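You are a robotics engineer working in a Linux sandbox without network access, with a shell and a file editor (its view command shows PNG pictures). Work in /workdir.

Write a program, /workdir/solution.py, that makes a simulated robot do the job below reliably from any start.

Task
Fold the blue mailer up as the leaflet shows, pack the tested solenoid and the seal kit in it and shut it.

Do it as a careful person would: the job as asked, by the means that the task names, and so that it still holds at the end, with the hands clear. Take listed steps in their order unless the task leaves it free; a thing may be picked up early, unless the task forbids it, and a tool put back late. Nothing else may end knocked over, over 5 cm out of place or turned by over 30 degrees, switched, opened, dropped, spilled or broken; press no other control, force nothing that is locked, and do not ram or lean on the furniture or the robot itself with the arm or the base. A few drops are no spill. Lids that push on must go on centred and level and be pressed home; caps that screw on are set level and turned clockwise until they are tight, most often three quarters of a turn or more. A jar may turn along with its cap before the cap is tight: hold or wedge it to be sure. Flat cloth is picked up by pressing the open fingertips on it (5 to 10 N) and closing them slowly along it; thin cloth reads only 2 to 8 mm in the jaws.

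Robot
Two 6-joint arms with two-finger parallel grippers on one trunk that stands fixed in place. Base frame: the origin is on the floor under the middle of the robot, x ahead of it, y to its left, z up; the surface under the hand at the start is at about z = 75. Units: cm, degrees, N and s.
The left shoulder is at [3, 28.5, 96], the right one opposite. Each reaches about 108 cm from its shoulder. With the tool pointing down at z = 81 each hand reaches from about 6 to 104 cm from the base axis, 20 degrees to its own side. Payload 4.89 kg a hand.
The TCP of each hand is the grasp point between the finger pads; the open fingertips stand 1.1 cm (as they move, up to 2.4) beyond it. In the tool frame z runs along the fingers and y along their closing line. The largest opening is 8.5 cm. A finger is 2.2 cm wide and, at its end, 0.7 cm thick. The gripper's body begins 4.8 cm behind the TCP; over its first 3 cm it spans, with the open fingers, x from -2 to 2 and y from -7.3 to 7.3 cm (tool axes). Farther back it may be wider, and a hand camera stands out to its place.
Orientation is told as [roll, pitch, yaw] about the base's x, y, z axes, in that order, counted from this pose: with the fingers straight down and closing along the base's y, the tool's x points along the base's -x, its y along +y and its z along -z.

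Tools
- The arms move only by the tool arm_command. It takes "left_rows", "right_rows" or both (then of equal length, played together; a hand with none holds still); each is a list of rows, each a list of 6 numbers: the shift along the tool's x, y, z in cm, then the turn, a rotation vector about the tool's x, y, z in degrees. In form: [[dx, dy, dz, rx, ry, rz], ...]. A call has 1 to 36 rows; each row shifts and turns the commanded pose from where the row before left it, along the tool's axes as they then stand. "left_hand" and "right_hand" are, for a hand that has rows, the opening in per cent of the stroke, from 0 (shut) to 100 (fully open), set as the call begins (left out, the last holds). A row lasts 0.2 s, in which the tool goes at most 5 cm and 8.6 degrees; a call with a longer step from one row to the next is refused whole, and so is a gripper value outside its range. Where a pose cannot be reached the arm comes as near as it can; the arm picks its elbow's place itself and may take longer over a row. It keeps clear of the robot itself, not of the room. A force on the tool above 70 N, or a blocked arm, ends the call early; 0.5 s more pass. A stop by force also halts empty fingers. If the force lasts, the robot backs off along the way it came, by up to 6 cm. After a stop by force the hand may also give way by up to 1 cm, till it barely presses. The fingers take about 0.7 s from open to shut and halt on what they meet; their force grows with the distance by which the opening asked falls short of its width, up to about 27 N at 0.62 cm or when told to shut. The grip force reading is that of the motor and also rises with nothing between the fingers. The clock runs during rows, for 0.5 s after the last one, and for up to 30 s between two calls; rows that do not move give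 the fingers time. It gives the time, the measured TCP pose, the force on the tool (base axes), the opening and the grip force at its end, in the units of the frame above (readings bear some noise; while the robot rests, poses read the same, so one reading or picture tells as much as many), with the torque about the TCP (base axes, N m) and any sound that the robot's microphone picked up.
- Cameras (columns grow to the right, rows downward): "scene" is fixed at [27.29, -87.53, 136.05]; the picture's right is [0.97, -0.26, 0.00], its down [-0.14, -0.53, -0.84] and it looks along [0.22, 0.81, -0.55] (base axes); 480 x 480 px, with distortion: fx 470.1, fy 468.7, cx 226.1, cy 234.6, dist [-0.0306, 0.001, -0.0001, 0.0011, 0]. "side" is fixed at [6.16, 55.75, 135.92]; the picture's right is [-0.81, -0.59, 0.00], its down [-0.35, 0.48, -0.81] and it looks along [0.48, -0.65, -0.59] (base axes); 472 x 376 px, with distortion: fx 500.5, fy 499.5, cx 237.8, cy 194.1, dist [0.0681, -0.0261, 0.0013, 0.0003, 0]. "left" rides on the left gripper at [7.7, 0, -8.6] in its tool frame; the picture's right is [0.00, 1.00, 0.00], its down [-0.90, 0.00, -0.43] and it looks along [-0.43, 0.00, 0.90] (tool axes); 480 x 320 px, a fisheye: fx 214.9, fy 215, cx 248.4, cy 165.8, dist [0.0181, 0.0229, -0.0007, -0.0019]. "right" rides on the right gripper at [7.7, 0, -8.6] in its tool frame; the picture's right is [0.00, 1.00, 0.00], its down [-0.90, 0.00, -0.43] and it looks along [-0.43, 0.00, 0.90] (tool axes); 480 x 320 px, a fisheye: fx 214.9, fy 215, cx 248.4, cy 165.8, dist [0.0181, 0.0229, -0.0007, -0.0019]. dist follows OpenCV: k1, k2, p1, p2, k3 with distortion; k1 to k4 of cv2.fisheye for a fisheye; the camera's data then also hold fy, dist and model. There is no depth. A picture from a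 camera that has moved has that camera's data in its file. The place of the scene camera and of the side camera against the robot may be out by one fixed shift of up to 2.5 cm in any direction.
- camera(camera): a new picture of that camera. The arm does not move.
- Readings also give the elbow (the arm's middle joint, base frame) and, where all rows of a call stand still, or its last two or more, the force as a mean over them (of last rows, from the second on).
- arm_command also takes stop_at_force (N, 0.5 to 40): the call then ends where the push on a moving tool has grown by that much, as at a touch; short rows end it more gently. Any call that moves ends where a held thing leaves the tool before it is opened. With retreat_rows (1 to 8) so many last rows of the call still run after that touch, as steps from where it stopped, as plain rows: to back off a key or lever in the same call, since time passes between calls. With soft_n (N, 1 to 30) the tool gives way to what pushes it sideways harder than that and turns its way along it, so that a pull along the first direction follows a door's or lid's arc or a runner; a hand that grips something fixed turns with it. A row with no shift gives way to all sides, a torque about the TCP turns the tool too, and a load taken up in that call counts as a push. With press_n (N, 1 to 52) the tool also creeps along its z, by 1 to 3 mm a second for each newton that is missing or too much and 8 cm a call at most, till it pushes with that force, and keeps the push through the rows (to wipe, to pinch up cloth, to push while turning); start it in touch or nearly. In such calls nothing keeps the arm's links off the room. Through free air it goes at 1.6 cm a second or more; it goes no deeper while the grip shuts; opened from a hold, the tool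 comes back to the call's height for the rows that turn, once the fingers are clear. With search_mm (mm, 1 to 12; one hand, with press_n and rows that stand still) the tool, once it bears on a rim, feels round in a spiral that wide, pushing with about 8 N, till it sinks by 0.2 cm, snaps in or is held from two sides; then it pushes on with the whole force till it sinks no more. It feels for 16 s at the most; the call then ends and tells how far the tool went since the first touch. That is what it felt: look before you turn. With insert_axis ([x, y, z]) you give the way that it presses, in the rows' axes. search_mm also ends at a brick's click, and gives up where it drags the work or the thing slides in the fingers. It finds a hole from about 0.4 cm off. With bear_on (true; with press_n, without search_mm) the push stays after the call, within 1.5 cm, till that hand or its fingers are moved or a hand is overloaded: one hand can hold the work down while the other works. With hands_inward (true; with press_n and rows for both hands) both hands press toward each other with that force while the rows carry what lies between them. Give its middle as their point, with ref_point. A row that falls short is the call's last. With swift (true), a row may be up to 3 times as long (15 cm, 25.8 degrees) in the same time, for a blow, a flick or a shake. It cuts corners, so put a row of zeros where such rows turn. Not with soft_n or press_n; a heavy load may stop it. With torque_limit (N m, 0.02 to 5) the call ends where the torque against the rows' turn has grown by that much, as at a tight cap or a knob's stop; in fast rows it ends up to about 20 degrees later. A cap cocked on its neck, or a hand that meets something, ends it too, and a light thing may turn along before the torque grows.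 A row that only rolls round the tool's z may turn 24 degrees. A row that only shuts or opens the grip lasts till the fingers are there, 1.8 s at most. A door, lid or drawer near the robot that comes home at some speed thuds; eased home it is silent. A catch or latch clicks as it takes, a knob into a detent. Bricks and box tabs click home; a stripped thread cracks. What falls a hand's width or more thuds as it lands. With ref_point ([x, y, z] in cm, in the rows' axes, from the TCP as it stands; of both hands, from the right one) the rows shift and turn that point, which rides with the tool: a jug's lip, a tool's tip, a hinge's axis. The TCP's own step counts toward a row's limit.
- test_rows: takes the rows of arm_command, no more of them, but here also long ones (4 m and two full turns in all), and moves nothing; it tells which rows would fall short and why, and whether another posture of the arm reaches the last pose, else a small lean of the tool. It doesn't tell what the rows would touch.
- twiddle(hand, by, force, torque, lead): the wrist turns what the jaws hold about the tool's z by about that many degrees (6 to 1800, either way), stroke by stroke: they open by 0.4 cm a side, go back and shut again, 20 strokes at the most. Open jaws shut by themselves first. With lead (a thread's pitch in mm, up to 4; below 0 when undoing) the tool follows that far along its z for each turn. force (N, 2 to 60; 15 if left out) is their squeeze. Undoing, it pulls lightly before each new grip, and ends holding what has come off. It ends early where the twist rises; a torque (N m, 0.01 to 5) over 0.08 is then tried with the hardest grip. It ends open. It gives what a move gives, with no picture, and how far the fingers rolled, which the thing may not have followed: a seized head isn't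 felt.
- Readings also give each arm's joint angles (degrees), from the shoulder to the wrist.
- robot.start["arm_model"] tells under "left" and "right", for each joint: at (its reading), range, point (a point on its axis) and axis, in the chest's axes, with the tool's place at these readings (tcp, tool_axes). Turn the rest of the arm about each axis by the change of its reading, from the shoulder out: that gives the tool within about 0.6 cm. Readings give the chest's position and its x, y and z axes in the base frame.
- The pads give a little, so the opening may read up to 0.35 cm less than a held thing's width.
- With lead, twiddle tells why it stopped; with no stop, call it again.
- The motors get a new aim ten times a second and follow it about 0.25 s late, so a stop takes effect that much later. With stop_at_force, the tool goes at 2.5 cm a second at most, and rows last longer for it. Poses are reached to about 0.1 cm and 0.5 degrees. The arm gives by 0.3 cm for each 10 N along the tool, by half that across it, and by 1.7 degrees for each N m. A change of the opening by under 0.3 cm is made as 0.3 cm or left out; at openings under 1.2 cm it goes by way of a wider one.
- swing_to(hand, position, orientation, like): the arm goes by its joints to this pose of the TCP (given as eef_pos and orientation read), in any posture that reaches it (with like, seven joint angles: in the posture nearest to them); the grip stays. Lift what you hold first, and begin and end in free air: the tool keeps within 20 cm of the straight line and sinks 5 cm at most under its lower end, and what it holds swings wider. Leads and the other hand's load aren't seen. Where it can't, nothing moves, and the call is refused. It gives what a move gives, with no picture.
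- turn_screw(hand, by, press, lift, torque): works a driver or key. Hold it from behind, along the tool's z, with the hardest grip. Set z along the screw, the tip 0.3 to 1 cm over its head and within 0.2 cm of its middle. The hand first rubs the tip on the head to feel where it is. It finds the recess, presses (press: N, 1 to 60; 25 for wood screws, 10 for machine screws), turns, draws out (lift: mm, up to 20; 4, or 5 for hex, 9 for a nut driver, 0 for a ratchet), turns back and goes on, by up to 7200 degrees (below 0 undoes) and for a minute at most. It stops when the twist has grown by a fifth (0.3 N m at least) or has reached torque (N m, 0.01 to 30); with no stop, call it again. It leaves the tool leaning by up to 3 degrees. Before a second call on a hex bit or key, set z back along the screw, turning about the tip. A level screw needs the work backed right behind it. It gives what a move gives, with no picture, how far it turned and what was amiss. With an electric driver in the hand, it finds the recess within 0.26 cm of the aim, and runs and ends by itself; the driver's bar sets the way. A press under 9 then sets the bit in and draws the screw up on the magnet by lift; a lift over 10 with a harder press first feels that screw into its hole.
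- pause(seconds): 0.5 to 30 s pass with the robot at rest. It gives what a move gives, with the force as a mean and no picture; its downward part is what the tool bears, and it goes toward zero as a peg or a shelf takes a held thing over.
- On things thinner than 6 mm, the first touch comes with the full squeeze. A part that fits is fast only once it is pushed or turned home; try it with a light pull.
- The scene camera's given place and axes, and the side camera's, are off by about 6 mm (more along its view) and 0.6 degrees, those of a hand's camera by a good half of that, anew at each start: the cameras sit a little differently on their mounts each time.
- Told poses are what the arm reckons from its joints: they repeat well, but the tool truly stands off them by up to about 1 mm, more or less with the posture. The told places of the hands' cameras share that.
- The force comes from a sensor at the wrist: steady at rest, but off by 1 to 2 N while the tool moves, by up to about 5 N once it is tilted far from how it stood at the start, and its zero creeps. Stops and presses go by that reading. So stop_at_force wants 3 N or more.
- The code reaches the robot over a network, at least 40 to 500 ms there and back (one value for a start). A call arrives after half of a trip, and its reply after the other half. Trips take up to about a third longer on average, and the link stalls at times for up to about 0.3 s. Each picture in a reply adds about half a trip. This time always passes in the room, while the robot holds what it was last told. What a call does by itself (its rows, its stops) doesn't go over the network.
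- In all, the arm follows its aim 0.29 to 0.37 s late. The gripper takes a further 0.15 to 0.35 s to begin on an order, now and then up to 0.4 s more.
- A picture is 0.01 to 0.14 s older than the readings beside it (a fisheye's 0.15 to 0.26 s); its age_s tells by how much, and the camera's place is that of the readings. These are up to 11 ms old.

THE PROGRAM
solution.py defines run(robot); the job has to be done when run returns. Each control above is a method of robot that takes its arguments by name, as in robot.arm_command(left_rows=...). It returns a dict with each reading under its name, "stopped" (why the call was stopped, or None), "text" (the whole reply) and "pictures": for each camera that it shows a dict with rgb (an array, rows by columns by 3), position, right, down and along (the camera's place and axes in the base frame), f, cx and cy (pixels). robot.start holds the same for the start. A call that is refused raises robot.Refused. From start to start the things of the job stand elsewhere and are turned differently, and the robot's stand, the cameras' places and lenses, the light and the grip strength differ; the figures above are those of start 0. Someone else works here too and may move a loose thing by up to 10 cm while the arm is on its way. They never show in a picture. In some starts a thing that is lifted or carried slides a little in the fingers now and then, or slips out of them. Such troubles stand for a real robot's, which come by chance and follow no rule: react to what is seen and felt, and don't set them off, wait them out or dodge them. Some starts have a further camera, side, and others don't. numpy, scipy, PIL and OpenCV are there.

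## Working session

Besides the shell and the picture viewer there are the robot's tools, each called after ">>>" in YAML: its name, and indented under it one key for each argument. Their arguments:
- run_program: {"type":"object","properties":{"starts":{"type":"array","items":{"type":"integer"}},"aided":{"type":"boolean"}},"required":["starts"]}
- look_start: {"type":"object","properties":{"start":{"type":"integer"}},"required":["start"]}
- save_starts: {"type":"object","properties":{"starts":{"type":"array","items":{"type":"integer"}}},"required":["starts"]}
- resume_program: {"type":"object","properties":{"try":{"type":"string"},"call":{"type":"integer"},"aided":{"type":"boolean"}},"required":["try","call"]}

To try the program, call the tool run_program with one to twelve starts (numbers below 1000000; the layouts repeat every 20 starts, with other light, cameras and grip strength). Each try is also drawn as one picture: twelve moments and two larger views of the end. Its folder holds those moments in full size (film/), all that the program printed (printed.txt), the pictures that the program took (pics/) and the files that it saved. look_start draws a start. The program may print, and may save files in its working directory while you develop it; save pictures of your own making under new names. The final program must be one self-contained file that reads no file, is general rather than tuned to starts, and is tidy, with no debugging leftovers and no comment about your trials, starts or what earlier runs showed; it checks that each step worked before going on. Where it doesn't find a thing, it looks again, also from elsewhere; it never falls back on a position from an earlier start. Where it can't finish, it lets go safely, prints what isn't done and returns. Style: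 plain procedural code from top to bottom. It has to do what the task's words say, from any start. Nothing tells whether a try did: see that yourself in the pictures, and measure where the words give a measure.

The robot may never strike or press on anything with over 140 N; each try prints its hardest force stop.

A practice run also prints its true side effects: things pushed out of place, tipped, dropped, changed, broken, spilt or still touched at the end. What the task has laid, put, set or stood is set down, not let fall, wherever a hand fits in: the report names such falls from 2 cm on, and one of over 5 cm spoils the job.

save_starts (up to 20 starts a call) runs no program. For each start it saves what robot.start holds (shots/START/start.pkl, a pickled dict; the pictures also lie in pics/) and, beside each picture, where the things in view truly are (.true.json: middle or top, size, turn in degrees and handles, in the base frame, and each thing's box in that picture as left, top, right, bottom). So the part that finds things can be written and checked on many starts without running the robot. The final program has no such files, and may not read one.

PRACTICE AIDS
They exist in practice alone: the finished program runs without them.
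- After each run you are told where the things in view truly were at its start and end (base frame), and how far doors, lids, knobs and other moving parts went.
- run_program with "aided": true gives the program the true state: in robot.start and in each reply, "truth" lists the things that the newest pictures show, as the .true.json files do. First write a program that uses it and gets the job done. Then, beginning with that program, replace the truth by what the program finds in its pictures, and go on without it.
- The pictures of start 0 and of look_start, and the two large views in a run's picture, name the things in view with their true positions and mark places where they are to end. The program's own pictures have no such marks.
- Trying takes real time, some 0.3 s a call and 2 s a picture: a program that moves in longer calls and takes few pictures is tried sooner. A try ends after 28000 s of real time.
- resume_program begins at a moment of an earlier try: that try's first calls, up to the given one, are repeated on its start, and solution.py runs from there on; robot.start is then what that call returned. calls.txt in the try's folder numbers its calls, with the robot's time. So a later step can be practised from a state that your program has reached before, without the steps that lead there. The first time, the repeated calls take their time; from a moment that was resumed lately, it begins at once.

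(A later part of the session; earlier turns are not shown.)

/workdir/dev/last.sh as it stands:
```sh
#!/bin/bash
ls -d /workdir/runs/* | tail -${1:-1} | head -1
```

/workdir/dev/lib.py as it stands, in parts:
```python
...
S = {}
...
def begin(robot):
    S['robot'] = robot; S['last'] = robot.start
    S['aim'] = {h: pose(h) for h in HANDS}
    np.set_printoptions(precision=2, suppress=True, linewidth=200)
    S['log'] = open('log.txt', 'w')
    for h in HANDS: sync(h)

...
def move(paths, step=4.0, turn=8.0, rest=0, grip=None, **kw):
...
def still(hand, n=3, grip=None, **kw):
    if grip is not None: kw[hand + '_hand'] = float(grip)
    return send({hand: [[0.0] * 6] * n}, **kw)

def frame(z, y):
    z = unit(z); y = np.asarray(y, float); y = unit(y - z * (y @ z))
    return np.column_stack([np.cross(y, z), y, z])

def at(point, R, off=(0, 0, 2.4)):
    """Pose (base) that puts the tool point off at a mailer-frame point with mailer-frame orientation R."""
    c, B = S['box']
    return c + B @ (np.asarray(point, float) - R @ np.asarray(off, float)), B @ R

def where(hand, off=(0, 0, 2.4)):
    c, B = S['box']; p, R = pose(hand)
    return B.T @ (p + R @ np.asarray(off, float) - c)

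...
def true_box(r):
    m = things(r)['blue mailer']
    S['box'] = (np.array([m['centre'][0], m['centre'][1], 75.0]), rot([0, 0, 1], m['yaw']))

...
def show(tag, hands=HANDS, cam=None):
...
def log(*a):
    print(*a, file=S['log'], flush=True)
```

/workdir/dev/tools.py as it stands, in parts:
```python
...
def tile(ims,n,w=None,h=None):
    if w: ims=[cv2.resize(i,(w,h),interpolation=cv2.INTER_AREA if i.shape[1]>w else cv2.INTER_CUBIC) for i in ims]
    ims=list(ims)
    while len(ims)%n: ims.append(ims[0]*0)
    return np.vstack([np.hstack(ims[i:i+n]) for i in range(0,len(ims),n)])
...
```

>>> run_program:
  starts: [14]
  aided: true

```text
start 14: the program ran to its end; ended at 32 s after 22 calls; force stops 0; side effects: post box is still touched; picture: runs/005_start14/film.png
truly, at the start (base frame, cm): blue mailer middle [53.2, -4.6, 75.1], turned -94.0 degrees; tested solenoid middle [44.4, 29.2, 76.2], turned -102.0 degrees; blue mailer inside top [53.6, -4.6, 75.3], turned -94.0 degrees; seal kit middle [63.7, -27.4, 75.9], turned 180.0 degrees; red spool middle [53.5, -45.1, 77.6], turned -90.0 degrees; gold spool middle [53.5, -49.7, 77.5], turned -90.0 degrees; blue mailer left inner wall middle [54.5, 15.1, 75.1], turned to 0.0 degrees (shut 90.0, open 0.0); black spool middle [53.5, -54.3, 77.4], turned -90.0 degrees; blue mailer left wall top middle [54.3, 11.5, 75.1], turned to 0.0 degrees (shut 90.0, open 0.0); blue mailer left outer wall middle [54.0, 8.0, 75.1], turned to -0.0 degrees (shut 90.0, open 0.0); blue spring middle [46.0, -45.1, 76.7], turned -90.0 degrees; blue mailer left front ear middle [45.2, 7.4, 75.1], turned to -0.0 degrees (shut 90.0, open 0.0); blue mailer right inner wall middle [52.0, -24.3, 75.1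], turned to 0.0 degrees (shut 90.0, open 0.0); blue mailer left back ear middle [62.7, 6.3, 75.1], turned to 0.0 degrees (shut 90.0, open 0.0); silver spool middle [53.5, -58.9, 77.3], turned -90.0 degrees; green spring middle [46.0, -49.7, 76.6], turned -90.0 degrees
truly, at the end (base frame, cm): blue mailer middle [53.3, -4.5, 75.1], turned -94.0 degrees; tested solenoid middle [44.4, 29.2, 76.2], turned -102.0 degrees; blue mailer inside top [53.7, -4.5, 75.3], turned -94.0 degrees; seal kit middle [63.7, -27.4, 75.9], turned 180.0 degrees; blue mailer right outer wall middle [52.5, -17.1, 75.1], turned to 0.0 degrees (shut 90.0, open 0.0); blue mailer front wall middle [44.5, -4.0, 75.1], turned to 0.0 degrees (shut 90.0, open 0.0); blue mailer back wall middle [62.2, -5.1, 75.1], turned to 0.0 degrees (shut 90.0, open 0.0); blue mailer left wall top middle [54.3, 11.6, 75.2], turned to -0.0 degrees (shut 90.0, open 0.0); blue mailer right front ear middle [43.8, -15.4, 75.2], turned to 0.0 degrees (shut 90.0, open 0.0); blue mailer right back ear middle [61.3, -16.5, 75.1], turned to 0.0 degrees (shut 90.0, open 0.0); blue mailer left inner wall middle [54.5, 15.2, 75.2], turned to -0.0 degrees (shut 90.0, open 0.0); blue mailer left outer wall middle [54.1, 8.1, 75.1], turned to 0.0 degrees (shut 90.0, open 0.0); blue mailer right wall top middle [52.3, -20.7, 75.2], turned to -0.0 degrees (shut 90.0, open 0.0); blue mailer left front ear middle [45.3, 7.5, 75.2], turned to 0.0 degrees (shut 90.0, open 0.0); blue mailer left back ear middle [62.8, 6.4, 75.2], turned to 0.0 degrees (shut 90.0, open 0.0); blue mailer right inner wall middle [52.1, -24.2, 75.2], turned to -0.0 degrees (shut 90.0, open 0.0)
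truly, parts that move: blue mailer left inner wall turns from 90 (shut) to 0 (open) degrees: 0 at the start, 0 to 0 on the way, -0 at the end; blue mailer left wall top turns from 90 (shut) to 0 (open) degrees: 0 at the start, 0 to 0 on the way, -0 at the end; blue mailer left outer wall turns from 90 (shut) to 0 (open) degrees: -0 at the start, -0 to -0 on the way, 0 at the end; blue mailer left front ear turns from 90 (shut) to 0 (open) degrees: -0 at the start, -0 to -0 on the way, 0 at the end; blue mailer right inner wall turns from 90 (shut) to 0 (open) degrees: 0 at the start, 0 to 0 on the way, -0 at the end; blue mailer left back ear turns from 90 (shut) to 0 (open) degrees: 0 at the start, 0 to 0 on the way, 0 at the end; blue mailer right outer wall turns from 90 (shut) to 0 (open) degrees: -0 at the start, -0 to -0 on the way, 0 at the end; blue mailer front wall turns from 90 (shut) to 0 (open) degrees: 0 at the start, 0 to 0 on the way, 0 at the end
```

```bash
cd /workdir; d=$(dev/last.sh); ls $d; cat $d/log.txt
```

```text
calls.txt
film
film.png
log.txt
pics
printed.txt
s001_still_left.png
s002_lift_left.png
s003_lift_left.png
s004_lift_left.png
s005_end_scene.png
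s006_end_side.png
solution.py
#1 above | l [-25.06  -0.     3.08] F[ 0.4 -0.1  0.2] w0.0 | r [ 3.05 -0.03  1.46] F[ 0.4 -0.8  0.4] w0.0  ||   box [53.2, -4.6, 75.1] -94
#2 touch | l [-25.05  -0.     3.08] F[0.5 0.1 0.3] w0.0 | r [2.99 0.04 0.41] F[-0.8 -0.4  2.1] w0.0 STOP stopped in row 7 (right hand): the force on the tool changed by as muc  ||   box [53.2, -4.6, 75.1] -94
#3 press | l [-25.04  -0.03   3.1 ] F[ 0.4 -0.1  0.3] w0.0 | r [2.94 0.07 0.34] F[ 6.1 -3.2 17.7] w0.0  ||   box [53.3, -4.6, 75.1] -94
#4 up | l [-24.55  -0.01   0.21] F[ 0.4 -0.1 -0.1] w0.0 | r [2.93 0.08 0.34] F[ 5.3 -3.1 17.6] w0.0  ||   box [53.3, -4.5, 75.1] -94
#5 edge | l [-23.    -0.02   0.27] F[ 1.6 -0.1  2.1] w0.0 | r [2.91 0.08 0.34] F[ 5.2 -2.7 17.7] w0.0 STOP stopped in row 18 (left hand): the force on the tool changed by as muc  ||   box [53.3, -4.5, 75.1] -94
#6 still | l [-23.02  -0.01   0.26] F[-0.3  1.7  1.9] w0.0 | r [2.91 0.08 0.34] F[ 5.3 -2.6 17.4] w0.0  ||   box [53.3, -4.5, 75.1] -94
#8 lift | l [-23.02  -0.02   0.24] F[-0.6  0.5  6.9] w0.0 | r [2.91 0.08 0.34] F[ 3.7 -3.9 20.4] w0.0  ||   box [53.3, -4.5, 75.1] -94
#9 lift | l [-23.02  -0.06   0.47] F[-0.6  0.2  0.1] w0.0 | r [2.9  0.08 0.34] F[ 3.8 -3.7 20.4] w0.0  ||   box [53.3, -4.5, 75.1] -94
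#10 lift | l [-22.94  -0.04   0.93] F[-0.2 -0.4 -0.2] w0.0 | r [2.9  0.09 0.34] F[ 3.6 -4.1 20.5] w0.0  ||   box [53.3, -4.5, 75.1] -94
#11 lift | l [-22.86  -0.02   1.36] F[-0.1  0.1 -0.5] w0.0 | r [2.9  0.09 0.34] F[ 3.7 -3.8 20.6] w0.0  ||   box [53.3, -4.5, 75.1] -94
#12 lift | l [-22.79  -0.05   2.32] F[0.4 0.  0.1] w0.0 | r [2.9  0.09 0.34] F[ 3.5 -4.  20.4] w0.0  ||   box [53.3, -4.5, 75.1] -94
#14 lift | l [-22.52  -0.04   2.9 ] F[0.4 0.1 0.2] w0.0 | r [2.9  0.09 0.34] F[ 3.5 -3.8 20.3] w0.0  ||   box [53.3, -4.5, 75.1] -94
#16 lift | l [-22.21  -0.02   3.82] F[-0.   0.6  0. ] w0.0 | r [2.89 0.09 0.34] F[ 3.5 -3.6 20.4] w0.0  ||   box [53.3, -4.5, 75.1] -94
#18 lift | l [-21.22  -0.03   5.61] F[-0.2  0.1  0.1] w0.0 | r [2.89 0.1  0.34] F[ 3.4 -3.9 20.3] w0.0  ||   box [53.3, -4.5, 75.1] -94
#19 lift | l [-19.19  -0.07   7.89] F[-0.   0.6 -0.3] w0.0 | r [2.89 0.1  0.34] F[ 3.4 -3.5 20.2] w0.0  ||   box [53.3, -4.5, 75.1] -94
#20 lift | l [-16.51  -0.03   9.61] F[-0.1 -0.   0.7] w0.0 | r [2.89 0.1  0.34] F[ 3.3 -3.5 20.4] w0.0  ||   box [53.3, -4.5, 75.1] -94
#20 end | l [-16.51  -0.03   9.61] F[-0.1 -0.   0.7] w0.0 | r [2.89 0.1  0.34] F[ 3.3 -3.5 20.4] w0.0  ||   box [53.3, -4.5, 75.1] -94
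```

```bash
cd /workdir; cat > dev/show.py <<'EOF'
import sys; sys.path.insert(0,'/workdir/dev')
from tools import *
import os,argparse
ap=argparse.ArgumentParser(); ap.add_argument('files',nargs='*'); ap.add_argument('-n',type=int,default=3); ap.add_argument('-s',type=float,default=1.0); ap.add_argument('-o',default='/workdir/v/a.png'); ap.add_argument('-c',default=None)
a=ap.parse_args()
ims=[]
for f in a.files:
    im=cv2.imread(f)
    if 'left.png' in f or 'right.png' in f: im=im[::-1,::-1]
    if a.c:
        x0,y0,x1,y1=map(int,a.c.split(',')); im=im[y0:y1,x0:x1]
    im=cv2.resize(im,None,fx=a.s,fy=a.s,interpolation=cv2.INTER_CUBIC if a.s>1 else cv2.INTER_AREA)
    cv2.putText(im,os.path.basename(f)[:-4],(3,14),0,.5,(0,255,255),1); ims.append(im)
H=max(i.shape[0] for i in ims); W=max(i.shape[1] for i in ims)
ims=[cv2.copyMakeBorder(i,0,H-i.shape[0],0,W-i.shape[1],0) for i in ims]
cv2.imwrite(a.o,tile(ims,min(a.n,len(ims))))
EOF
d=$(dev/last.sh); python3 dev/show.py -n 2 -s 1.6 $d/s001* $d/s002* $d/s005* $d/s006*
```

```text
(no output)
```

View /workdir/v/a.png

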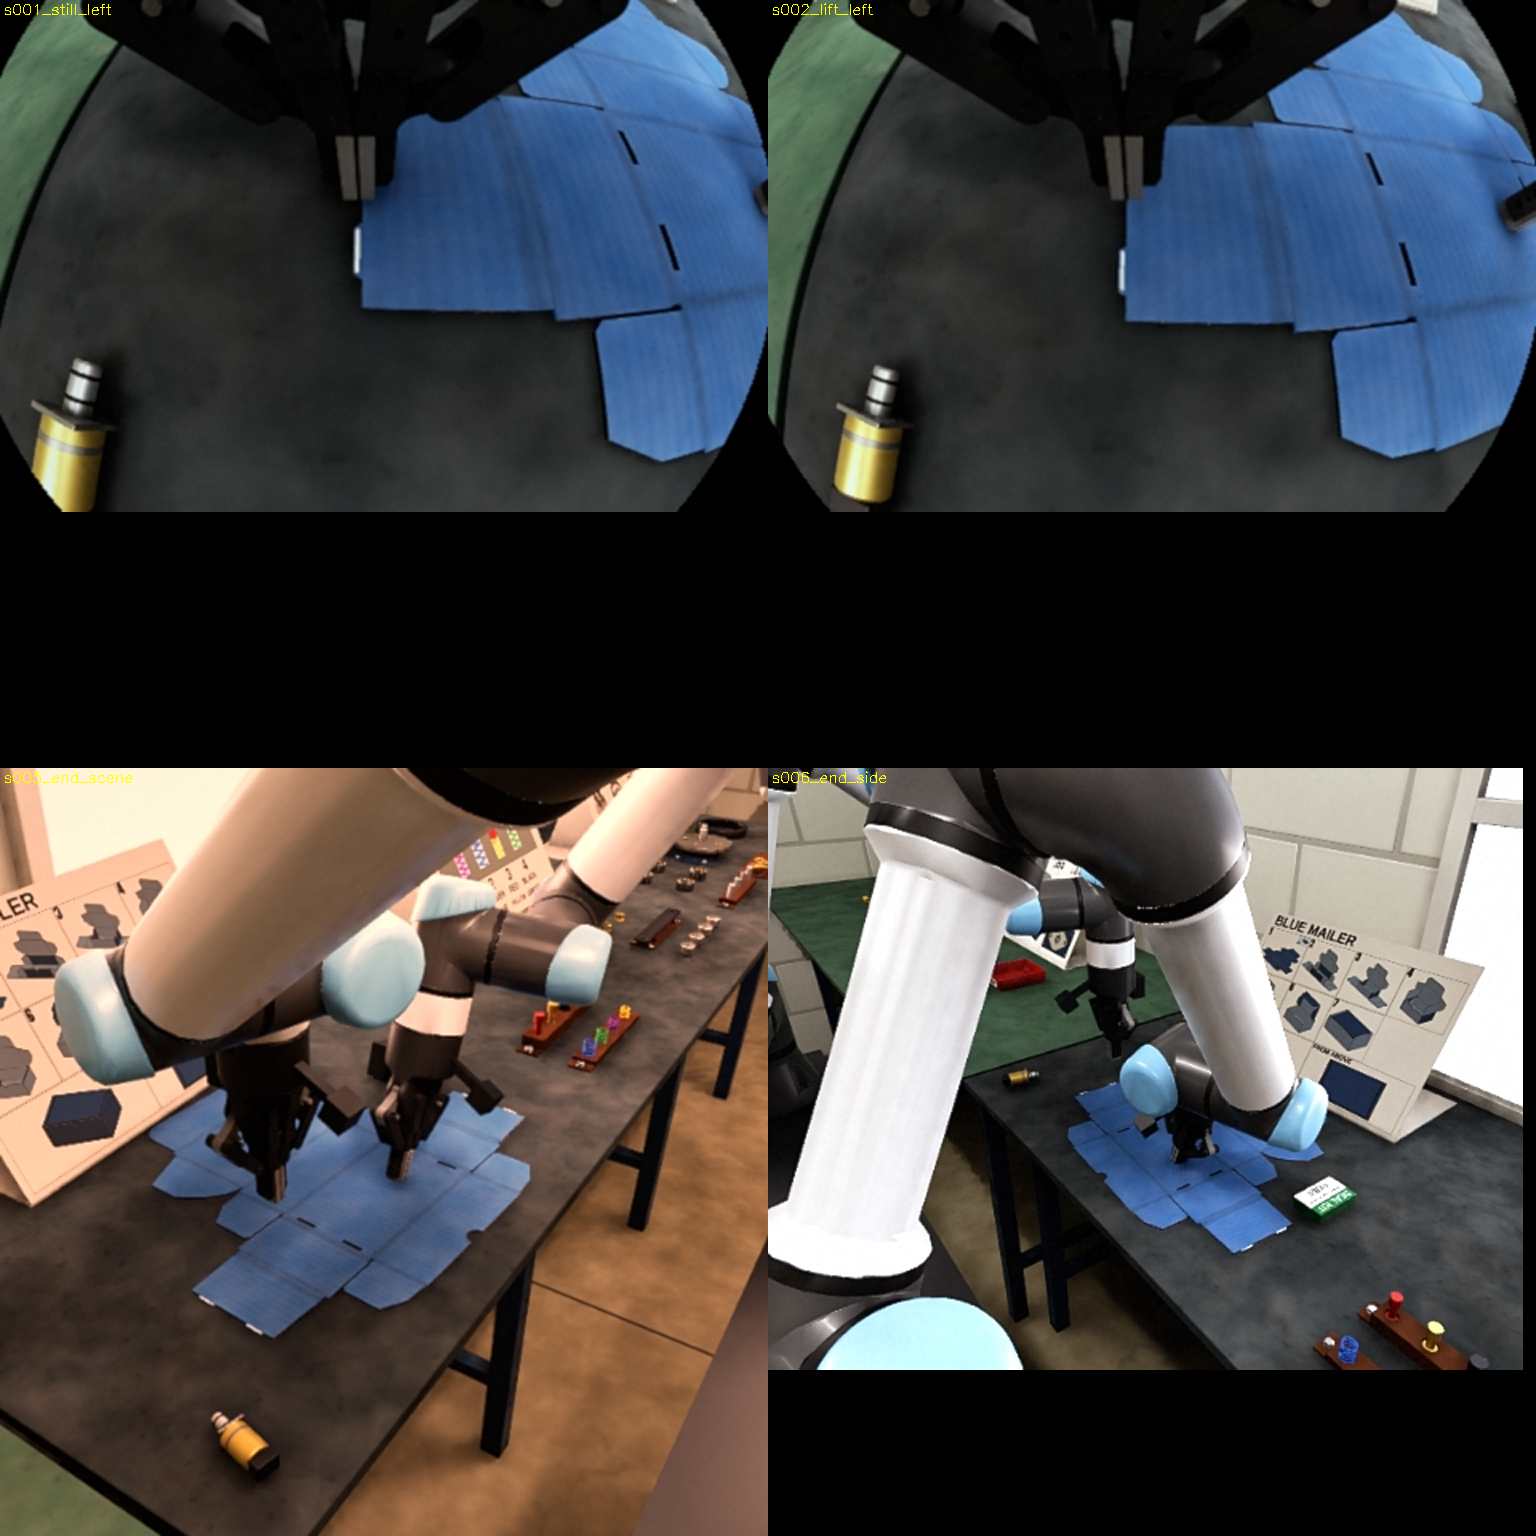

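```bash
cd /workdir; cat > dev/x2.py <<'EOF'
def run(robot):
    begin(robot); true_box(robot.start)
    Rr=frame([-0.4,-0.1,-1],[-1,0,0])   # right hand leans to +u
    Rl=frame([0,0,-1],[0,1,0])
    if Rl[0,0]>0: Rl=frame([0,0,-1],[0,-1,0])
    move({'right':[at([7,0,1.5],Rr)],'left':[at([-7,-13.6,10],Rl)]},grip={'left':0,'right':0},rest=2); show('above')
    r=still('right',10,press_n=20,bear_on=True); show('press')
    move({'left':[at([-7,-13.6,0.4],Rl)]},rest=2); show('up')
    r=still('left',6,press_n=2); show('press')
    p=where('left'); z=p[2]
    move({'left':[at([-7,-13.6,z+0.03],Rl)]},rest=2); show('up')
    move({'left':[at([-7,-12.0,z+0.03],Rl)]},step=0.1,stop_at_force=5); show('edge')
    still('left'); show('still',cam='left')
    p=where('left'); L=-5.65-(p[1]+0.7)
    for a in (0,2,4,6,10,15,20,30,45,60):
        a=np.radians(a)
        move({'left':[at([-7,-5.65-(L-0.08)*np.cos(a)-0.7,z+0.03+L*np.sin(a)*(0.85 if a>0.2 else 1)],Rl)]},step=0.4,rest=2); show('lift',cam='left' if 0.15<a<.4 else None)
    show('end',cam='scene side')
EOF
cat dev/lib.py dev/x2.py > solution.py
```

```text
(no output)
```

>>> run_program:
  starts: [14]
  aided: true

```text
start 14: the program ran to its end; ended at 31 s after 23 calls; force stops 0; side effects: post box is still touched; picture: runs/006_start14/film.png
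truly, at the start (base frame, cm): blue mailer middle [53.2, -4.6, 75.1], turned -94.0 degrees; tested solenoid middle [44.4, 29.2, 76.2], turned -102.0 degrees; blue mailer inside top [53.6, -4.6, 75.3], turned -94.0 degrees; seal kit middle [63.7, -27.4, 75.9], turned 180.0 degrees; red spool middle [53.5, -45.1, 77.6], turned -90.0 degrees; gold spool middle [53.5, -49.7, 77.5], turned -90.0 degrees; blue mailer left inner wall middle [54.5, 15.1, 75.1], turned to 0.0 degrees (shut 90.0, open 0.0); black spool middle [53.5, -54.3, 77.4], turned -90.0 degrees; blue mailer left wall top middle [54.3, 11.5, 75.1], turned to 0.0 degrees (shut 90.0, open 0.0); blue mailer left outer wall middle [54.0, 8.0, 75.1], turned to -0.0 degrees (shut 90.0, open 0.0); blue spring middle [46.0, -45.1, 76.7], turned -90.0 degrees; blue mailer left front ear middle [45.2, 7.4, 75.1], turned to -0.0 degrees (shut 90.0, open 0.0); blue mailer right inner wall middle [52.0, -24.3, 75.1], turned to 0.0 degrees (shut 90.0, open 0.0); blue mailer left back ear middle [62.7, 6.3, 75.1], turned to 0.0 degrees (shut 90.0, open 0.0); silver spool middle [53.5, -58.9, 77.3], turned -90.0 degrees; green spring middle [46.0, -49.7, 76.6], turned -90.0 degrees
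truly, at the end (base frame, cm): blue mailer middle [53.4, -4.3, 75.1], turned -94.0 degrees; tested solenoid middle [44.4, 29.2, 76.2], turned -102.0 degrees; blue mailer inside top [53.8, -4.4, 75.3], turned -94.0 degrees; seal kit middle [63.7, -27.4, 75.9], turned 180.0 degrees; blue mailer right outer wall middle [52.5, -16.9, 75.1], turned to 0.0 degrees (shut 90.0, open 0.0); blue mailer left front ear middle [45.5, 7.7, 75.2], turned to 0.0 degrees (shut 90.0, open 0.0); blue mailer right wall top middle [52.3, -20.5, 75.2], turned to -0.0 degrees (shut 90.0, open 0.0); blue mailer front wall middle [44.6, -3.7, 75.2], turned to 0.0 degrees (shut 90.0, open 0.0); blue mailer right back ear middle [61.4, -16.4, 75.2], turned to 0.0 degrees (shut 90.0, open 0.0); blue mailer right front ear middle [43.9, -15.2, 75.2], turned to 0.0 degrees (shut 90.0, open 0.0); blue mailer back wall middle [62.3, -5.0, 75.1], turned to 0.0 degrees (shut 90.0, open 0.0); blue mailer right inner wall middle [52.1, -24.0, 75.2], turned to -0.0 degrees (shut 90.0, open 0.0); blue mailer left outer wall middle [54.3, 8.2, 75.2], turned to 0.0 degrees (shut 90.0, open 0.0); blue mailer left wall top middle [54.5, 11.8, 75.2], turned to -0.0 degrees (shut 90.0, open 0.0); blue mailer left inner wall middle [54.8, 15.3, 75.2], turned to -0.0 degrees (shut 90.0, open 0.0); blue mailer right lid wing middle [70.3, -16.1, 75.2], turned to 0.0 degrees (shut 90.0, open 0.0)
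truly, parts that move: blue mailer left inner wall turns from 90 (shut) to 0 (open) degrees: 0 at the start, 0 to 0 on the way, -0 at the end; blue mailer left wall top turns from 90 (shut) to 0 (open) degrees: 0 at the start, 0 to 0 on the way, -0 at the end; blue mailer left outer wall turns from 90 (shut) to 0 (open) degrees: -0 at the start, -0 to 0.1 on the way, 0 at the end; blue mailer left front ear turns from 90 (shut) to 0 (open) degrees: -0 at the start, -0 to -0 on the way, 0 at the end; blue mailer right inner wall turns from 90 (shut) to 0 (open) degrees: 0 at the start, 0 to 0 on the way, -0 at the end; blue mailer left back ear turns from 90 (shut) to 0 (open) degrees: 0 at the start, 0 to 0 on the way, 0 at the end; blue mailer right outer wall turns from 90 (shut) to 0 (open) degrees: -0 at the start, -0 to -0 on the way, 0 at the end; blue mailer right wall top turns from 90 (shut) to 0 (open) degrees: 0 at the start, 0 to 0 on the way, -0 at the end
```

```bash
cd /workdir; d=$(dev/last.sh); cat $d/log.txt
```

```text
#1 above | l [ -6.98 -13.57  10.05] F[0.3 0.5 1. ] w0.0 | r [7.07 0.02 1.44] F[-0.5 -1.2  0.3] w0.0  ||   box [53.2, -4.6, 75.1] -94
#2 press | l [ -6.99 -13.59  10.07] F[-0.   0.5  1.1] w0.0 | r [6.49 0.01 0.42] F[ 5.9 -3.8 19. ] w0.0  ||   box [53.3, -4.4, 75.1] -94
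#3 up | l [ -7.01 -13.66   0.46] F[-0.1 -0.  -0.4] w0.0 | r [6.48 0.01 0.42] F[ 6.3 -3.6 19.3] w0.0  ||   box [53.3, -4.4, 75.1] -94
#4 press | l [ -6.99 -13.73   0.02] F[ 0.1 -0.1 -0.3] w0.0 | r [6.48 0.01 0.42] F[ 6.  -3.5 19.1] w0.0  ||   box [53.3, -4.4, 75.1] -94
#5 up | l [ -7.02 -13.51   0.  ] F[ 0.1  0.1 -0.5] w0.0 | r [6.47 0.01 0.42] F[ 5.8 -3.4 19.1] w0.0  ||   box [53.3, -4.4, 75.1] -94
#6 edge | l [ -7.04 -12.63   0.02] F[-0.2 -0.7  0.2] w0.0 | r [6.44 0.04 0.42] F[ 4.7 -2.6 19. ] w0.0 STOP stopped in row 12 (left hand): the force on the tool changed by as muc  ||   box [53.4, -4.4, 75.1] -94
#7 still | l [ -7.04 -12.64   0.03] F[ 0.2 -0.7 -0.1] w0.0 | r [6.43 0.04 0.42] F[ 4.5 -2.8 19.1] w0.0  ||   box [53.4, -4.4, 75.1] -94
#9 lift | l [ -6.96 -12.59   0.05] F[ 0.  -0.6  0.2] w0.0 | r [6.43 0.05 0.42] F[ 4.7 -2.7 18.9] w0.0  ||   box [53.4, -4.4, 75.1] -94
#10 lift | l [ -7.02 -12.53   0.27] F[ 0.2 -0.2  0.3] w0.0 | r [6.43 0.05 0.42] F[ 4.6 -2.6 18.8] w0.0  ||   box [53.4, -4.4, 75.1] -94
#11 lift | l [ -6.92 -12.49   0.49] F[0.1 0.  0.1] w0.0 | r [6.43 0.05 0.42] F[ 4.6 -2.6 18.8] w0.0  ||   box [53.4, -4.4, 75.1] -94
#12 lift | l [ -6.93 -12.51   0.7 ] F[-0.3 -0.5  0.3] w0.0 | r [6.42 0.05 0.42] F[ 4.3 -2.4 18.8] w0.0  ||   box [53.4, -4.4, 75.1] -94
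#13 lift | l [ -6.97 -12.48   1.1 ] F[ 0.2 -0.2  0.1] w0.0 | r [6.42 0.05 0.42] F[ 4.3 -2.6 18.8] w0.0  ||   box [53.4, -4.4, 75.1] -94
#15 lift | l [ -6.93 -12.37   1.4 ] F[ 0.4  0.1 -0.4] w0.0 | r [6.42 0.05 0.42] F[ 4.  -2.6 18.9] w0.0  ||   box [53.4, -4.4, 75.1] -94
#17 lift | l [ -6.99 -12.16   1.86] F[0.3 0.1 0.2] w0.0 | r [6.41 0.05 0.42] F[ 4.4 -2.6 18.9] w0.0  ||   box [53.4, -4.3, 75.1] -94
#19 lift | l [ -6.94 -11.69   2.67] F[-0.3 -0.4 -0.2] w0.0 | r [6.41 0.05 0.42] F[ 4.2 -2.5 19. ] w0.0  ||   box [53.4, -4.3, 75.1] -94
#20 lift | l [ -7.01 -10.72   3.84] F[ 0.1 -0.3  0.1] w0.0 | r [6.41 0.06 0.41] F[ 4.6 -2.4 22.1] w0.0  ||   box [53.4, -4.3, 75.1] -94
#21 lift | l [-6.93 -9.46  4.69] F[0.3 0.  0.1] w0.0 | r [6.41 0.06 0.41] F[ 4.2 -2.2 21. ] w0.0  ||   box [53.4, -4.3, 75.1] -94
#21 end | l [-6.93 -9.46  4.69] F[0.3 0.  0.1] w0.0 | r [6.41 0.06 0.41] F[ 4.2 -2.2 21. ] w0.0  ||   box [53.4, -4.3, 75.1] -94
```

```bash
cd /workdir; cat > dev/x2.py <<'EOF'
def run(robot):
    begin(robot); true_box(robot.start)
    Rr=frame([-0.35,-0.2,-1],[-1,0,0])   # right hand leans to +u
    Rr=frame([0,-0.45,-1],[-1,0,0])
    Rl=frame([0.3,0,-1],[0,1,0])
    if Rl[0,0]>0: Rl=frame([0.3,0,-1],[0,-1,0])
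    O=(0,0,1.1)
    move({'right':[at([2,3.5,1.5],Rr,O)],'left':[at([-3.5,-13.6,10],Rl)]},grip={'left':0,'right':100},rest=2); show('above')
    r=still('right',10,press_n=25,bear_on=True); show('press')
    move({'left':[at([-3.5,-13.6,0.7],Rl)]},rest=2); show('up')
    r=still('left',6,press_n=3); show('press')
    p=where('left'); z=p[2]
    move({'left':[at([-3.5,-13.6,z+0.03],Rl)]},rest=2); show('up')
    move({'left':[at([-3.5,-12.0,z+0.03],Rl)]},step=0.1,stop_at_force=6); show('edge')
    still('left'); show('still',cam='left')
    p=where('left'); L=-5.65-(p[1]+0.7)
    for a in (0,2,4,6,10,15,20,30,45,60):
        a=np.radians(a)
        move({'left':[at([-3.5,-5.65-(L-0.25)*np.cos(a)-0.7,z+0.03+L*np.sin(a)*(0.85 if a>0.2 else 1)],Rl)]},step=0.4,rest=2); show('lift',cam='left' if 0.15<a<.4 else None)
    show('end',cam='scene side')
EOF
cat dev/lib.py dev/x2.py > solution.py
```

```text
(no output)
```

>>> run_program:
  starts: [14]
  aided: true

```text
start 14: the program ran to its end; ended at 30 s after 23 calls; force stops 0; side effects: post box is still touched; picture: runs/007_start14/film.png
truly, at the start (base frame, cm): blue mailer middle [53.2, -4.6, 75.1], turned -94.0 degrees; tested solenoid middle [44.4, 29.2, 76.2], turned -102.0 degrees; blue mailer inside top [53.6, -4.6, 75.3], turned -94.0 degrees; seal kit middle [63.7, -27.4, 75.9], turned 180.0 degrees; red spool middle [53.5, -45.1, 77.6], turned -90.0 degrees; gold spool middle [53.5, -49.7, 77.5], turned -90.0 degrees; blue mailer left inner wall middle [54.5, 15.1, 75.1], turned to 0.0 degrees (shut 90.0, open 0.0); black spool middle [53.5, -54.3, 77.4], turned -90.0 degrees; blue mailer left wall top middle [54.3, 11.5, 75.1], turned to 0.0 degrees (shut 90.0, open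 0.0); blue mailer left outer wall middle [54.0, 8.0, 75.1], turned to -0.0 degrees (shut 90.0, open 0.0); blue spring middle [46.0, -45.1, 76.7], turned -90.0 degrees; blue mailer left front ear middle [45.2, 7.4, 75.1], turned to -0.0 degrees (shut 90.0, open 0.0); blue mailer right inner wall middle [52.0, -24.3, 75.1], turned to 0.0 degrees (shut 90.0, open 0.0); blue mailer left back ear middle [62.7, 6.3, 75.1], turned to 0.0 degrees (shut 90.0, open 0.0); silver spool middle [53.5, -58.9, 77.3], turned -90.0 degrees; green spring middle [46.0, -49.7, 76.6], turned -90.0 degrees
truly, at the end (base frame, cm): blue mailer middle [53.2, -4.6, 75.1], turned -94.0 degrees; tested solenoid middle [44.4, 29.2, 76.2], turned -102.0 degrees; blue mailer inside top [53.6, -4.6, 75.3], turned -94.0 degrees; seal kit middle [63.7, -27.4, 75.9], turned 180.0 degrees; blue mailer back wall middle [62.1, -5.2, 75.1], turned to 0.0 degrees (shut 90.0, open 0.0); blue mailer front wall middle [44.4, -4.0, 75.2], turned to -0.0 degrees (shut 90.0, open 0.0); blue mailer left front ear middle [45.2, 7.4, 75.2], turned to -0.0 degrees (shut 90.0, open 0.0); blue mailer right back ear middle [61.2, -16.6, 75.2], turned to 0.0 degrees (shut 90.0, open 0.0); blue mailer right outer wall middle [52.4, -17.2, 75.1], turned to 0.0 degrees (shut 90.0, open 0.0); blue mailer lid middle [70.8, -5.7, 75.2], turned to -0.0 degrees (shut 90.0, open 0.0); blue mailer right wall top middle [52.2, -20.7, 75.2], turned to -0.0 degrees (shut 90.0, open 0.0); blue mailer left back ear middle [62.7, 6.3, 75.2], turned to 0.0 degrees (shut 90.0, open 0.0); blue mailer left outer wall middle [54.0, 8.0, 75.2], turned to 0.0 degrees (shut 90.0, open 0.0); blue mailer right front ear middle [43.7, -15.5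, 75.2], turned to 0.0 degrees (shut 90.0, open 0.0); blue mailer right lid wing middle [70.2, -16.3, 75.1], turned to 0.0 degrees (shut 90.0, open 0.0); blue mailer left wall top middle [54.2, 11.6, 75.2], turned to -0.0 degrees (shut 90.0, open 0.0)
truly, parts that move: blue mailer left inner wall turns from 90 (shut) to 0 (open) degrees: 0 at the start, 0 to 0 on the way, 0 at the end; blue mailer left wall top turns from 90 (shut) to 0 (open) degrees: 0 at the start, 0 to 0 on the way, -0 at the end; blue mailer left outer wall turns from 90 (shut) to 0 (open) degrees: -0 at the start, -0 to -0 on the way, 0 at the end; blue mailer left front ear turns from 90 (shut) to 0 (open) degrees: -0 at the start, -0 to -0 on the way, -0 at the end; blue mailer right inner wall turns from 90 (shut) to 0 (open) degrees: 0 at the start, 0 to 0 on the way, -0 at the end; blue mailer left back ear turns from 90 (shut) to 0 (open) degrees: 0 at the start, 0 to 0 on the way, 0 at the end; blue mailer back wall turns from 90 (shut) to 0 (open) degrees: -0 at the start, -0 to -0 on the way, 0 at the end; blue mailer right back ear turns from 90 (shut) to 0 (open) degrees: 0 at the start, 0 to 0 on the way, 0 at the end
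```

```bash
cd /workdir; d=$(dev/last.sh); cat $d/log.txt
```

```text
#1 above | l [ -3.49 -13.62  10.01] F[0.5 0.1 1.5] w0.0 | r [2.03 3.   0.25] F[-0.4 -1.  -1.4] w8.53  ||   box [53.2, -4.6, 75.1] -94
#2 press | l [ -3.5  -13.66  10.03] F[ 0.4 -0.1  1.6] w0.0 | r [ 2.04  2.65 -0.53] F[ 2.3  4.1 25.1] w8.55  ||   box [53.2, -4.6, 75.1] -94
#3 up | l [ -3.51 -13.68   0.71] F[ 0.2 -0.2 -0.1] w0.0 | r [ 2.04  2.65 -0.53] F[ 2.1  4.1 25.5] w8.55  ||   box [53.2, -4.6, 75.1] -94
#4 press | l [ -3.4  -13.61   0.31] F[-1.  -1.2  2.8] w0.0 | r [ 2.04  2.65 -0.53] F[ 2.3  3.9 25.5] w8.55  ||   box [53.2, -4.6, 75.1] -94
#5 up | l [ -3.47 -13.71   0.32] F[0.  0.  0.4] w0.0 | r [ 2.04  2.64 -0.53] F[ 2.1  3.7 25.5] w8.55  ||   box [53.2, -4.6, 75.1] -94
#6 edge | l [ -3.52 -13.5    0.29] F[ 0.3  0.  -0.1] w0.0 | r [ 2.03  2.64 -0.53] F[ 2.2  3.7 25.1] w8.55 STOP stopped in row 4 (left hand): the force on the tool changed by as much  ||   box [53.2, -4.6, 75.1] -94
#7 still | l [ -3.51 -13.51   0.3 ] F[ 0.3  0.  -0.2] w0.0 | r [ 2.03  2.64 -0.53] F[ 2.   3.8 25.5] w8.55  ||   box [53.2, -4.6, 75.1] -94
#9 lift | l [ -3.5  -13.25   0.32] F[0.  0.  0.2] w0.0 | r [ 2.03  2.64 -0.53] F[ 2.   3.5 25.4] w8.55  ||   box [53.2, -4.6, 75.1] -94
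#10 lift | l [ -3.48 -13.26   0.56] F[-0.5 -0.2  0.7] w0.0 | r [ 2.03  2.64 -0.53] F[ 2.   3.6 25.3] w8.55  ||   box [53.2, -4.6, 75.1] -94
#11 lift | l [ -3.45 -13.21   0.85] F[ 0.1 -0.5  0.8] w0.0 | r [ 2.03  2.63 -0.53] F[ 1.9  3.3 25.5] w8.55  ||   box [53.2, -4.6, 75.1] -94
#12 lift | l [ -3.44 -13.24   1.07] F[-0.4 -0.3  0.7] w0.0 | r [ 2.03  2.63 -0.53] F[ 1.8  3.5 25.7] w8.55  ||   box [53.2, -4.6, 75.1] -94
#13 lift | l [ -3.44 -13.18   1.6 ] F[ 0.2 -1.   0.1] w0.0 | r [ 2.02  2.63 -0.53] F[ 2.   3.4 25.7] w8.55  ||   box [53.2, -4.6, 75.1] -94
#15 lift | l [ -3.47 -13.01   1.93] F[ 0.4 -0.7  0.4] w0.0 | r [ 2.02  2.63 -0.53] F[ 1.9  3.4 25.2] w8.55  ||   box [53.2, -4.6, 75.1] -94
#17 lift | l [ -3.48 -12.83   2.34] F[ 0.6 -0.1  0.3] w0.0 | r [ 2.02  2.63 -0.53] F[ 1.8  3.  25.6] w8.55  ||   box [53.2, -4.6, 75.1] -94
#19 lift | l [ -3.51 -12.3    3.4 ] F[-0.1 -0.3  0.5] w0.0 | r [ 2.02  2.62 -0.53] F[ 1.8  3.1 25.4] w8.55  ||   box [53.2, -4.6, 75.1] -94
#20 lift | l [ -3.51 -11.24   4.63] F[0.1 0.2 0. ] w0.0 | r [ 2.02  2.62 -0.53] F[ 1.7  3.1 25.5] w8.55  ||   box [53.2, -4.6, 75.1] -94
#21 lift | l [-3.52 -9.8   5.6 ] F[ 0.4 -0.1  0.3] w0.0 | r [ 2.02  2.62 -0.53] F[ 1.5  3.2 25.4] w8.55  ||   box [53.2, -4.6, 75.1] -94
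#21 end | l [-3.52 -9.8   5.6 ] F[ 0.4 -0.1  0.3] w0.0 | r [ 2.02  2.62 -0.53] F[ 1.5  3.2 25.4] w8.55  ||   box [53.2, -4.6, 75.1] -94
```

```bash
cd /workdir; python3 - <<'EOF'
s=open('dev/x2.py').read()
s=s.replace("z+0.03","z+0.1")
open('dev/x2.py','w').write(s)
EOF
cat dev/lib.py dev/x2.py > solution.py
```

```text
(no output)
```

>>> run_program:
  starts: [14]
  aided: true

```text
start 14: the program ran to its end; ended at 31 s after 23 calls; force stops 0; side effects: post box is still touched; post box front is still touched; picture: runs/008_start14/film.png
truly, at the start (base frame, cm): blue mailer middle [53.2, -4.6, 75.1], turned -94.0 degrees; tested solenoid middle [44.4, 29.2, 76.2], turned -102.0 degrees; blue mailer inside top [53.6, -4.6, 75.3], turned -94.0 degrees; seal kit middle [63.7, -27.4, 75.9], turned 180.0 degrees; red spool middle [53.5, -45.1, 77.6], turned -90.0 degrees; gold spool middle [53.5, -49.7, 77.5], turned -90.0 degrees; blue mailer left inner wall middle [54.5, 15.1, 75.1], turned to 0.0 degrees (shut 90.0, open 0.0); black spool middle [53.5, -54.3, 77.4], turned -90.0 degrees; blue mailer left wall top middle [54.3, 11.5, 75.1], turned to 0.0 degrees (shut 90.0, open 0.0); blue mailer left outer wall middle [54.0, 8.0, 75.1], turned to -0.0 degrees (shut 90.0, open 0.0); blue spring middle [46.0, -45.1, 76.7], turned -90.0 degrees; blue mailer left front ear middle [45.2, 7.4, 75.1], turned to -0.0 degrees (shut 90.0, open 0.0); blue mailer right inner wall middle [52.0, -24.3, 75.1], turned to 0.0 degrees (shut 90.0, open 0.0); blue mailer left back ear middle [62.7, 6.3, 75.1], turned to 0.0 degrees (shut 90.0, open 0.0); silver spool middle [53.5, -58.9, 77.3], turned -90.0 degrees; green spring middle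 [46.0, -49.7, 76.6], turned -90.0 degrees
truly, at the end (base frame, cm): blue mailer middle [53.3, -4.6, 75.1], turned -94.0 degrees; tested solenoid middle [44.4, 29.2, 76.2], turned -102.0 degrees; blue mailer inside top [53.7, -4.6, 75.3], turned -94.0 degrees; seal kit middle [63.7, -27.4, 75.9], turned 180.0 degrees; blue mailer back wall middle [62.2, -5.2, 75.2], turned to 0.1 degrees (shut 90.0, open 0.0); blue mailer front wall middle [45.7, -4.0, 77.7], turned to 53.1 degrees (shut 90.0, open 0.0); blue mailer left front ear middle [46.6, 7.4, 77.6], turned to -0.0 degrees (shut 90.0, open 0.0); blue mailer right back ear middle [61.2, -16.6, 75.2], turned to 0.1 degrees (shut 90.0, open 0.0); blue mailer right outer wall middle [52.4, -17.1, 75.2], turned to 0.1 degrees (shut 90.0, open 0.0); blue mailer lid middle [70.9, -5.8, 75.2], turned to -0.0 degrees (shut 90.0, open 0.0); blue mailer right front ear middle [45.0, -15.5, 77.6], turned to 0.0 degrees (shut 90.0, open 0.0); blue mailer right wall top middle [52.2, -20.7, 75.2], turned to -0.0 degrees (shut 90.0, open 0.0); blue mailer left back ear middle [62.8, 6.3, 75.2], turned to 0.0 degrees (shut 90.0, open 0.0); blue mailer left outer wall middle [54.1, 8.0, 75.2], turned to 0.0 degrees (shut 90.0, open 0.0); blue mailer right lid wing middle [70.2, -16.4, 75.2], turned to 0.0 degrees (shut 90.0, open 0.0); blue mailer left wall top middle [54.4, 11.6, 75.2], turned to -0.0 degrees (shut 90.0, open 0.0)
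truly, parts that move: blue mailer left inner wall turns from 90 (shut) to 0 (open) degrees: 0 at the start, 0 to 0 on the way, 0 at the end; blue mailer left wall top turns from 90 (shut) to 0 (open) degrees: 0 at the start, 0 to 0 on the way, -0 at the end; blue mailer left outer wall turns from 90 (shut) to 0 (open) degrees: -0 at the start, -0 to -0 on the way, 0 at the end; blue mailer left front ear turns from 90 (shut) to 0 (open) degrees: -0 at the start, -0 to -0 on the way, -0 at the end; blue mailer right inner wall turns from 90 (shut) to 0 (open) degrees: 0 at the start, 0 to 0 on the way, -0 at the end; blue mailer left back ear turns from 90 (shut) to 0 (open) degrees: 0 at the start, 0 to 0 on the way, 0 at the end; blue mailer back wall turns from 90 (shut) to 0 (open) degrees: -0 at the start, -0 to 0.8 on the way, 0.1 at the end; blue mailer right back ear turns from 90 (shut) to 0 (open) degrees: 0 at the start, 0 to 0.1 on the way, 0.1 at the end
```

```bash
cd /workdir; d=$(dev/last.sh); cat $d/log.txt | tail -15
```

```text
#4 press | l [ -3.37 -13.63   0.3 ] F[-0.2 -0.8  4.2] w0.0 | r [ 2.03  2.68 -0.53] F[ 2.2  3.9 25.4] w8.55  ||   box [53.2, -4.6, 75.1] -94
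#5 up | l [ -3.51 -13.64   0.32] F[-0.3 -0.2  0.2] w0.0 | r [ 2.02  2.68 -0.53] F[ 2.4  3.4 25.5] w8.55  ||   box [53.2, -4.6, 75.1] -94
#6 edge | l [ -3.49 -12.74   0.37] F[ 0.1 -1.8 -0.3] w0.0 | r [ 2.02  2.68 -0.53] F[ 2.1  3.5 25.4] w8.55 STOP stopped in row 13 (left hand): the force on the tool changed by as muc  ||   box [53.2, -4.6, 75.1] -94
#7 still | l [ -3.49 -12.75   0.37] F[ 0.1 -1.8 -0.4] w0.0 | r [ 2.02  2.68 -0.53] F[ 2.1  3.8 25.4] w8.55  ||   box [53.2, -4.6, 75.1] -94
#9 lift | l [ -3.49 -12.66   0.37] F[ 0.1 -8.6  0.7] w0.0 | r [ 2.02  2.68 -0.53] F[ 2.   4.  25.2] w8.55  ||   box [53.2, -4.6, 75.1] -94
#10 lift | l [ -3.48 -12.67   0.55] F[ 0.5 -7.  -0.2] w0.0 | r [ 2.01  2.68 -0.53] F[ 1.9  3.7 25.2] w8.55  || FW=2  box [53.2, -4.6, 75.1] -94
#11 lift | l [ -3.49 -12.66   0.75] F[ 0.5 -6.3 -0.6] w0.0 | r [ 2.01  2.68 -0.53] F[ 2.   3.9 25.1] w8.55  || FW=4  box [53.2, -4.6, 75.1] -94
#12 lift | l [ -3.5  -12.63   0.94] F[ 0.3 -6.6 -0.2] w0.0 | r [ 2.01  2.68 -0.53] F[ 1.9  3.7 25.2] w8.55  || FW=5  box [53.2, -4.6, 75.1] -94
#13 lift | l [ -3.5  -12.59   1.34] F[-1.  -5.9 -0.9] w0.0 | r [ 2.01  2.68 -0.53] F[ 1.7  3.8 25.2] w8.55  || FW=8  box [53.2, -4.6, 75.2] -94
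#15 lift | l [ -3.52 -12.5    1.64] F[ 0.1 -7.5 -1.2] w0.0 | r [ 2.01  2.68 -0.53] F[ 1.7  4.  25.1] w8.55  || FW=11  box [53.2, -4.6, 75.2] -94
#17 lift | l [ -3.54 -12.41   2.11] F[ 0.3 -7.2 -1.1] w0.0 | r [ 2.    2.69 -0.51] F[ 1.6  4.2 25.5] w8.55  || BW=1 FW=13  box [53.3, -4.6, 75.2] -94 tilt 1
#19 lift | l [ -3.57 -11.94   2.93] F[-0.2 -8.7 -0.4] w0.0 | r [ 2.    2.7  -0.53] F[ 1.2  4.4 24.8] w8.55  || FW=24  box [53.3, -4.6, 75.2] -94
#20 lift | l [ -3.56 -11.03   4.27] F[ -2.5 -10.9   3.9] w0.0 | r [ 2.    2.7  -0.53] F[ 0.4  6.8 24. ] w8.55  || FW=38  box [53.3, -4.6, 75.1] -94
#21 lift | l [-3.57 -9.8   5.43] F[ -2.3 -14.2  12.9] w0.0 | r [ 2.    2.7  -0.54] F[ 0.4  7.4 23.4] w8.55  || FW=53  box [53.3, -4.6, 75.1] -94
#21 end | l [-3.57 -9.8   5.43] F[ -2.3 -14.2  12.9] w0.0 | r [ 2.    2.7  -0.54] F[ 0.4  7.4 23.4] w8.55  || FW=53  box [53.3, -4.6, 75.1] -94
```

```bash
cd /workdir; cat >> dev/lib.py <<'EOF'

def touch_table(hand, point, R, off):
    move({hand: [at(np.add(point, [0, 0, 0.5]), R, off)]}, rest=1)
    move({hand: [at(np.add(point, [0, 0, -0.4]), R, off)]}, step=0.1, stop_at_force=4)
    return where(hand, off)[2]
EOF
cat > dev/x2.py <<'EOF'
def run(robot):
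    begin(robot); true_box(robot.start)
    Rr=frame([0,-0.45,-1],[-1,0,0])
    Rl=frame([0.3,0.1,-1],[-1,0,0])
    O=(0,0,1.1); C=(-1.1,0.7,2.4)
    move({'right':[at([2,1.5,1.5],Rr,O)],'left':[at([-3.5,-12.9,10],Rl,C)]},grip={'left':0,'right':100},rest=2); show('above')
    r=still('right',10,press_n=25,bear_on=True); show('press')
    z=touch_table('left',[-3.5,-12.9,0],Rl,C); log(z)
    move({'left':[at([-3.5,-12.9,z+0.1],Rl,C)]},rest=2); show('up')
    move({'left':[at([-3.5,-11.5,z+0.1],Rl,C)]},step=0.1,stop_at_force=6); show('edge',cam='left')
    p=where('left',C); L=-5.65-p[1]; log(p)
    def arc(a,r): a=np.radians(a); return at([-3.5,-5.65-r*np.cos(a)-0.15*np.sin(a),z+0.1+r*np.sin(a)],Rl,C)
    move({'left':[arc(a,L-0.25) for a in range(0,31,3)]},rest=2); show('30')
    move({'left':[arc(a,L-0.2) for a in range(33,61,3)]},rest=2); show('60')
    move({'left':[arc(50,L),arc(20,L+2)]},rest=2); show('rel')
    robot.pause(seconds=10); still('left'); show('rel10')
    for A in (75,90,105,120,135):
        move({'left':[arc(20,5)]+[arc(a,5) for a in range(25,A+1,5)]},rest=3); show('push%d'%A)
        move({'left':[arc(a,5) for a in range(A,19,-5)]},rest=2); show('rel')
    S['last']=robot.pause(seconds=30); show('rel30')
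    S['last']=robot.pause(seconds=30); show('rel60',cam='left scene')
EOF
cat dev/lib.py dev/x2.py > solution.py
```

```text
(no output)
```

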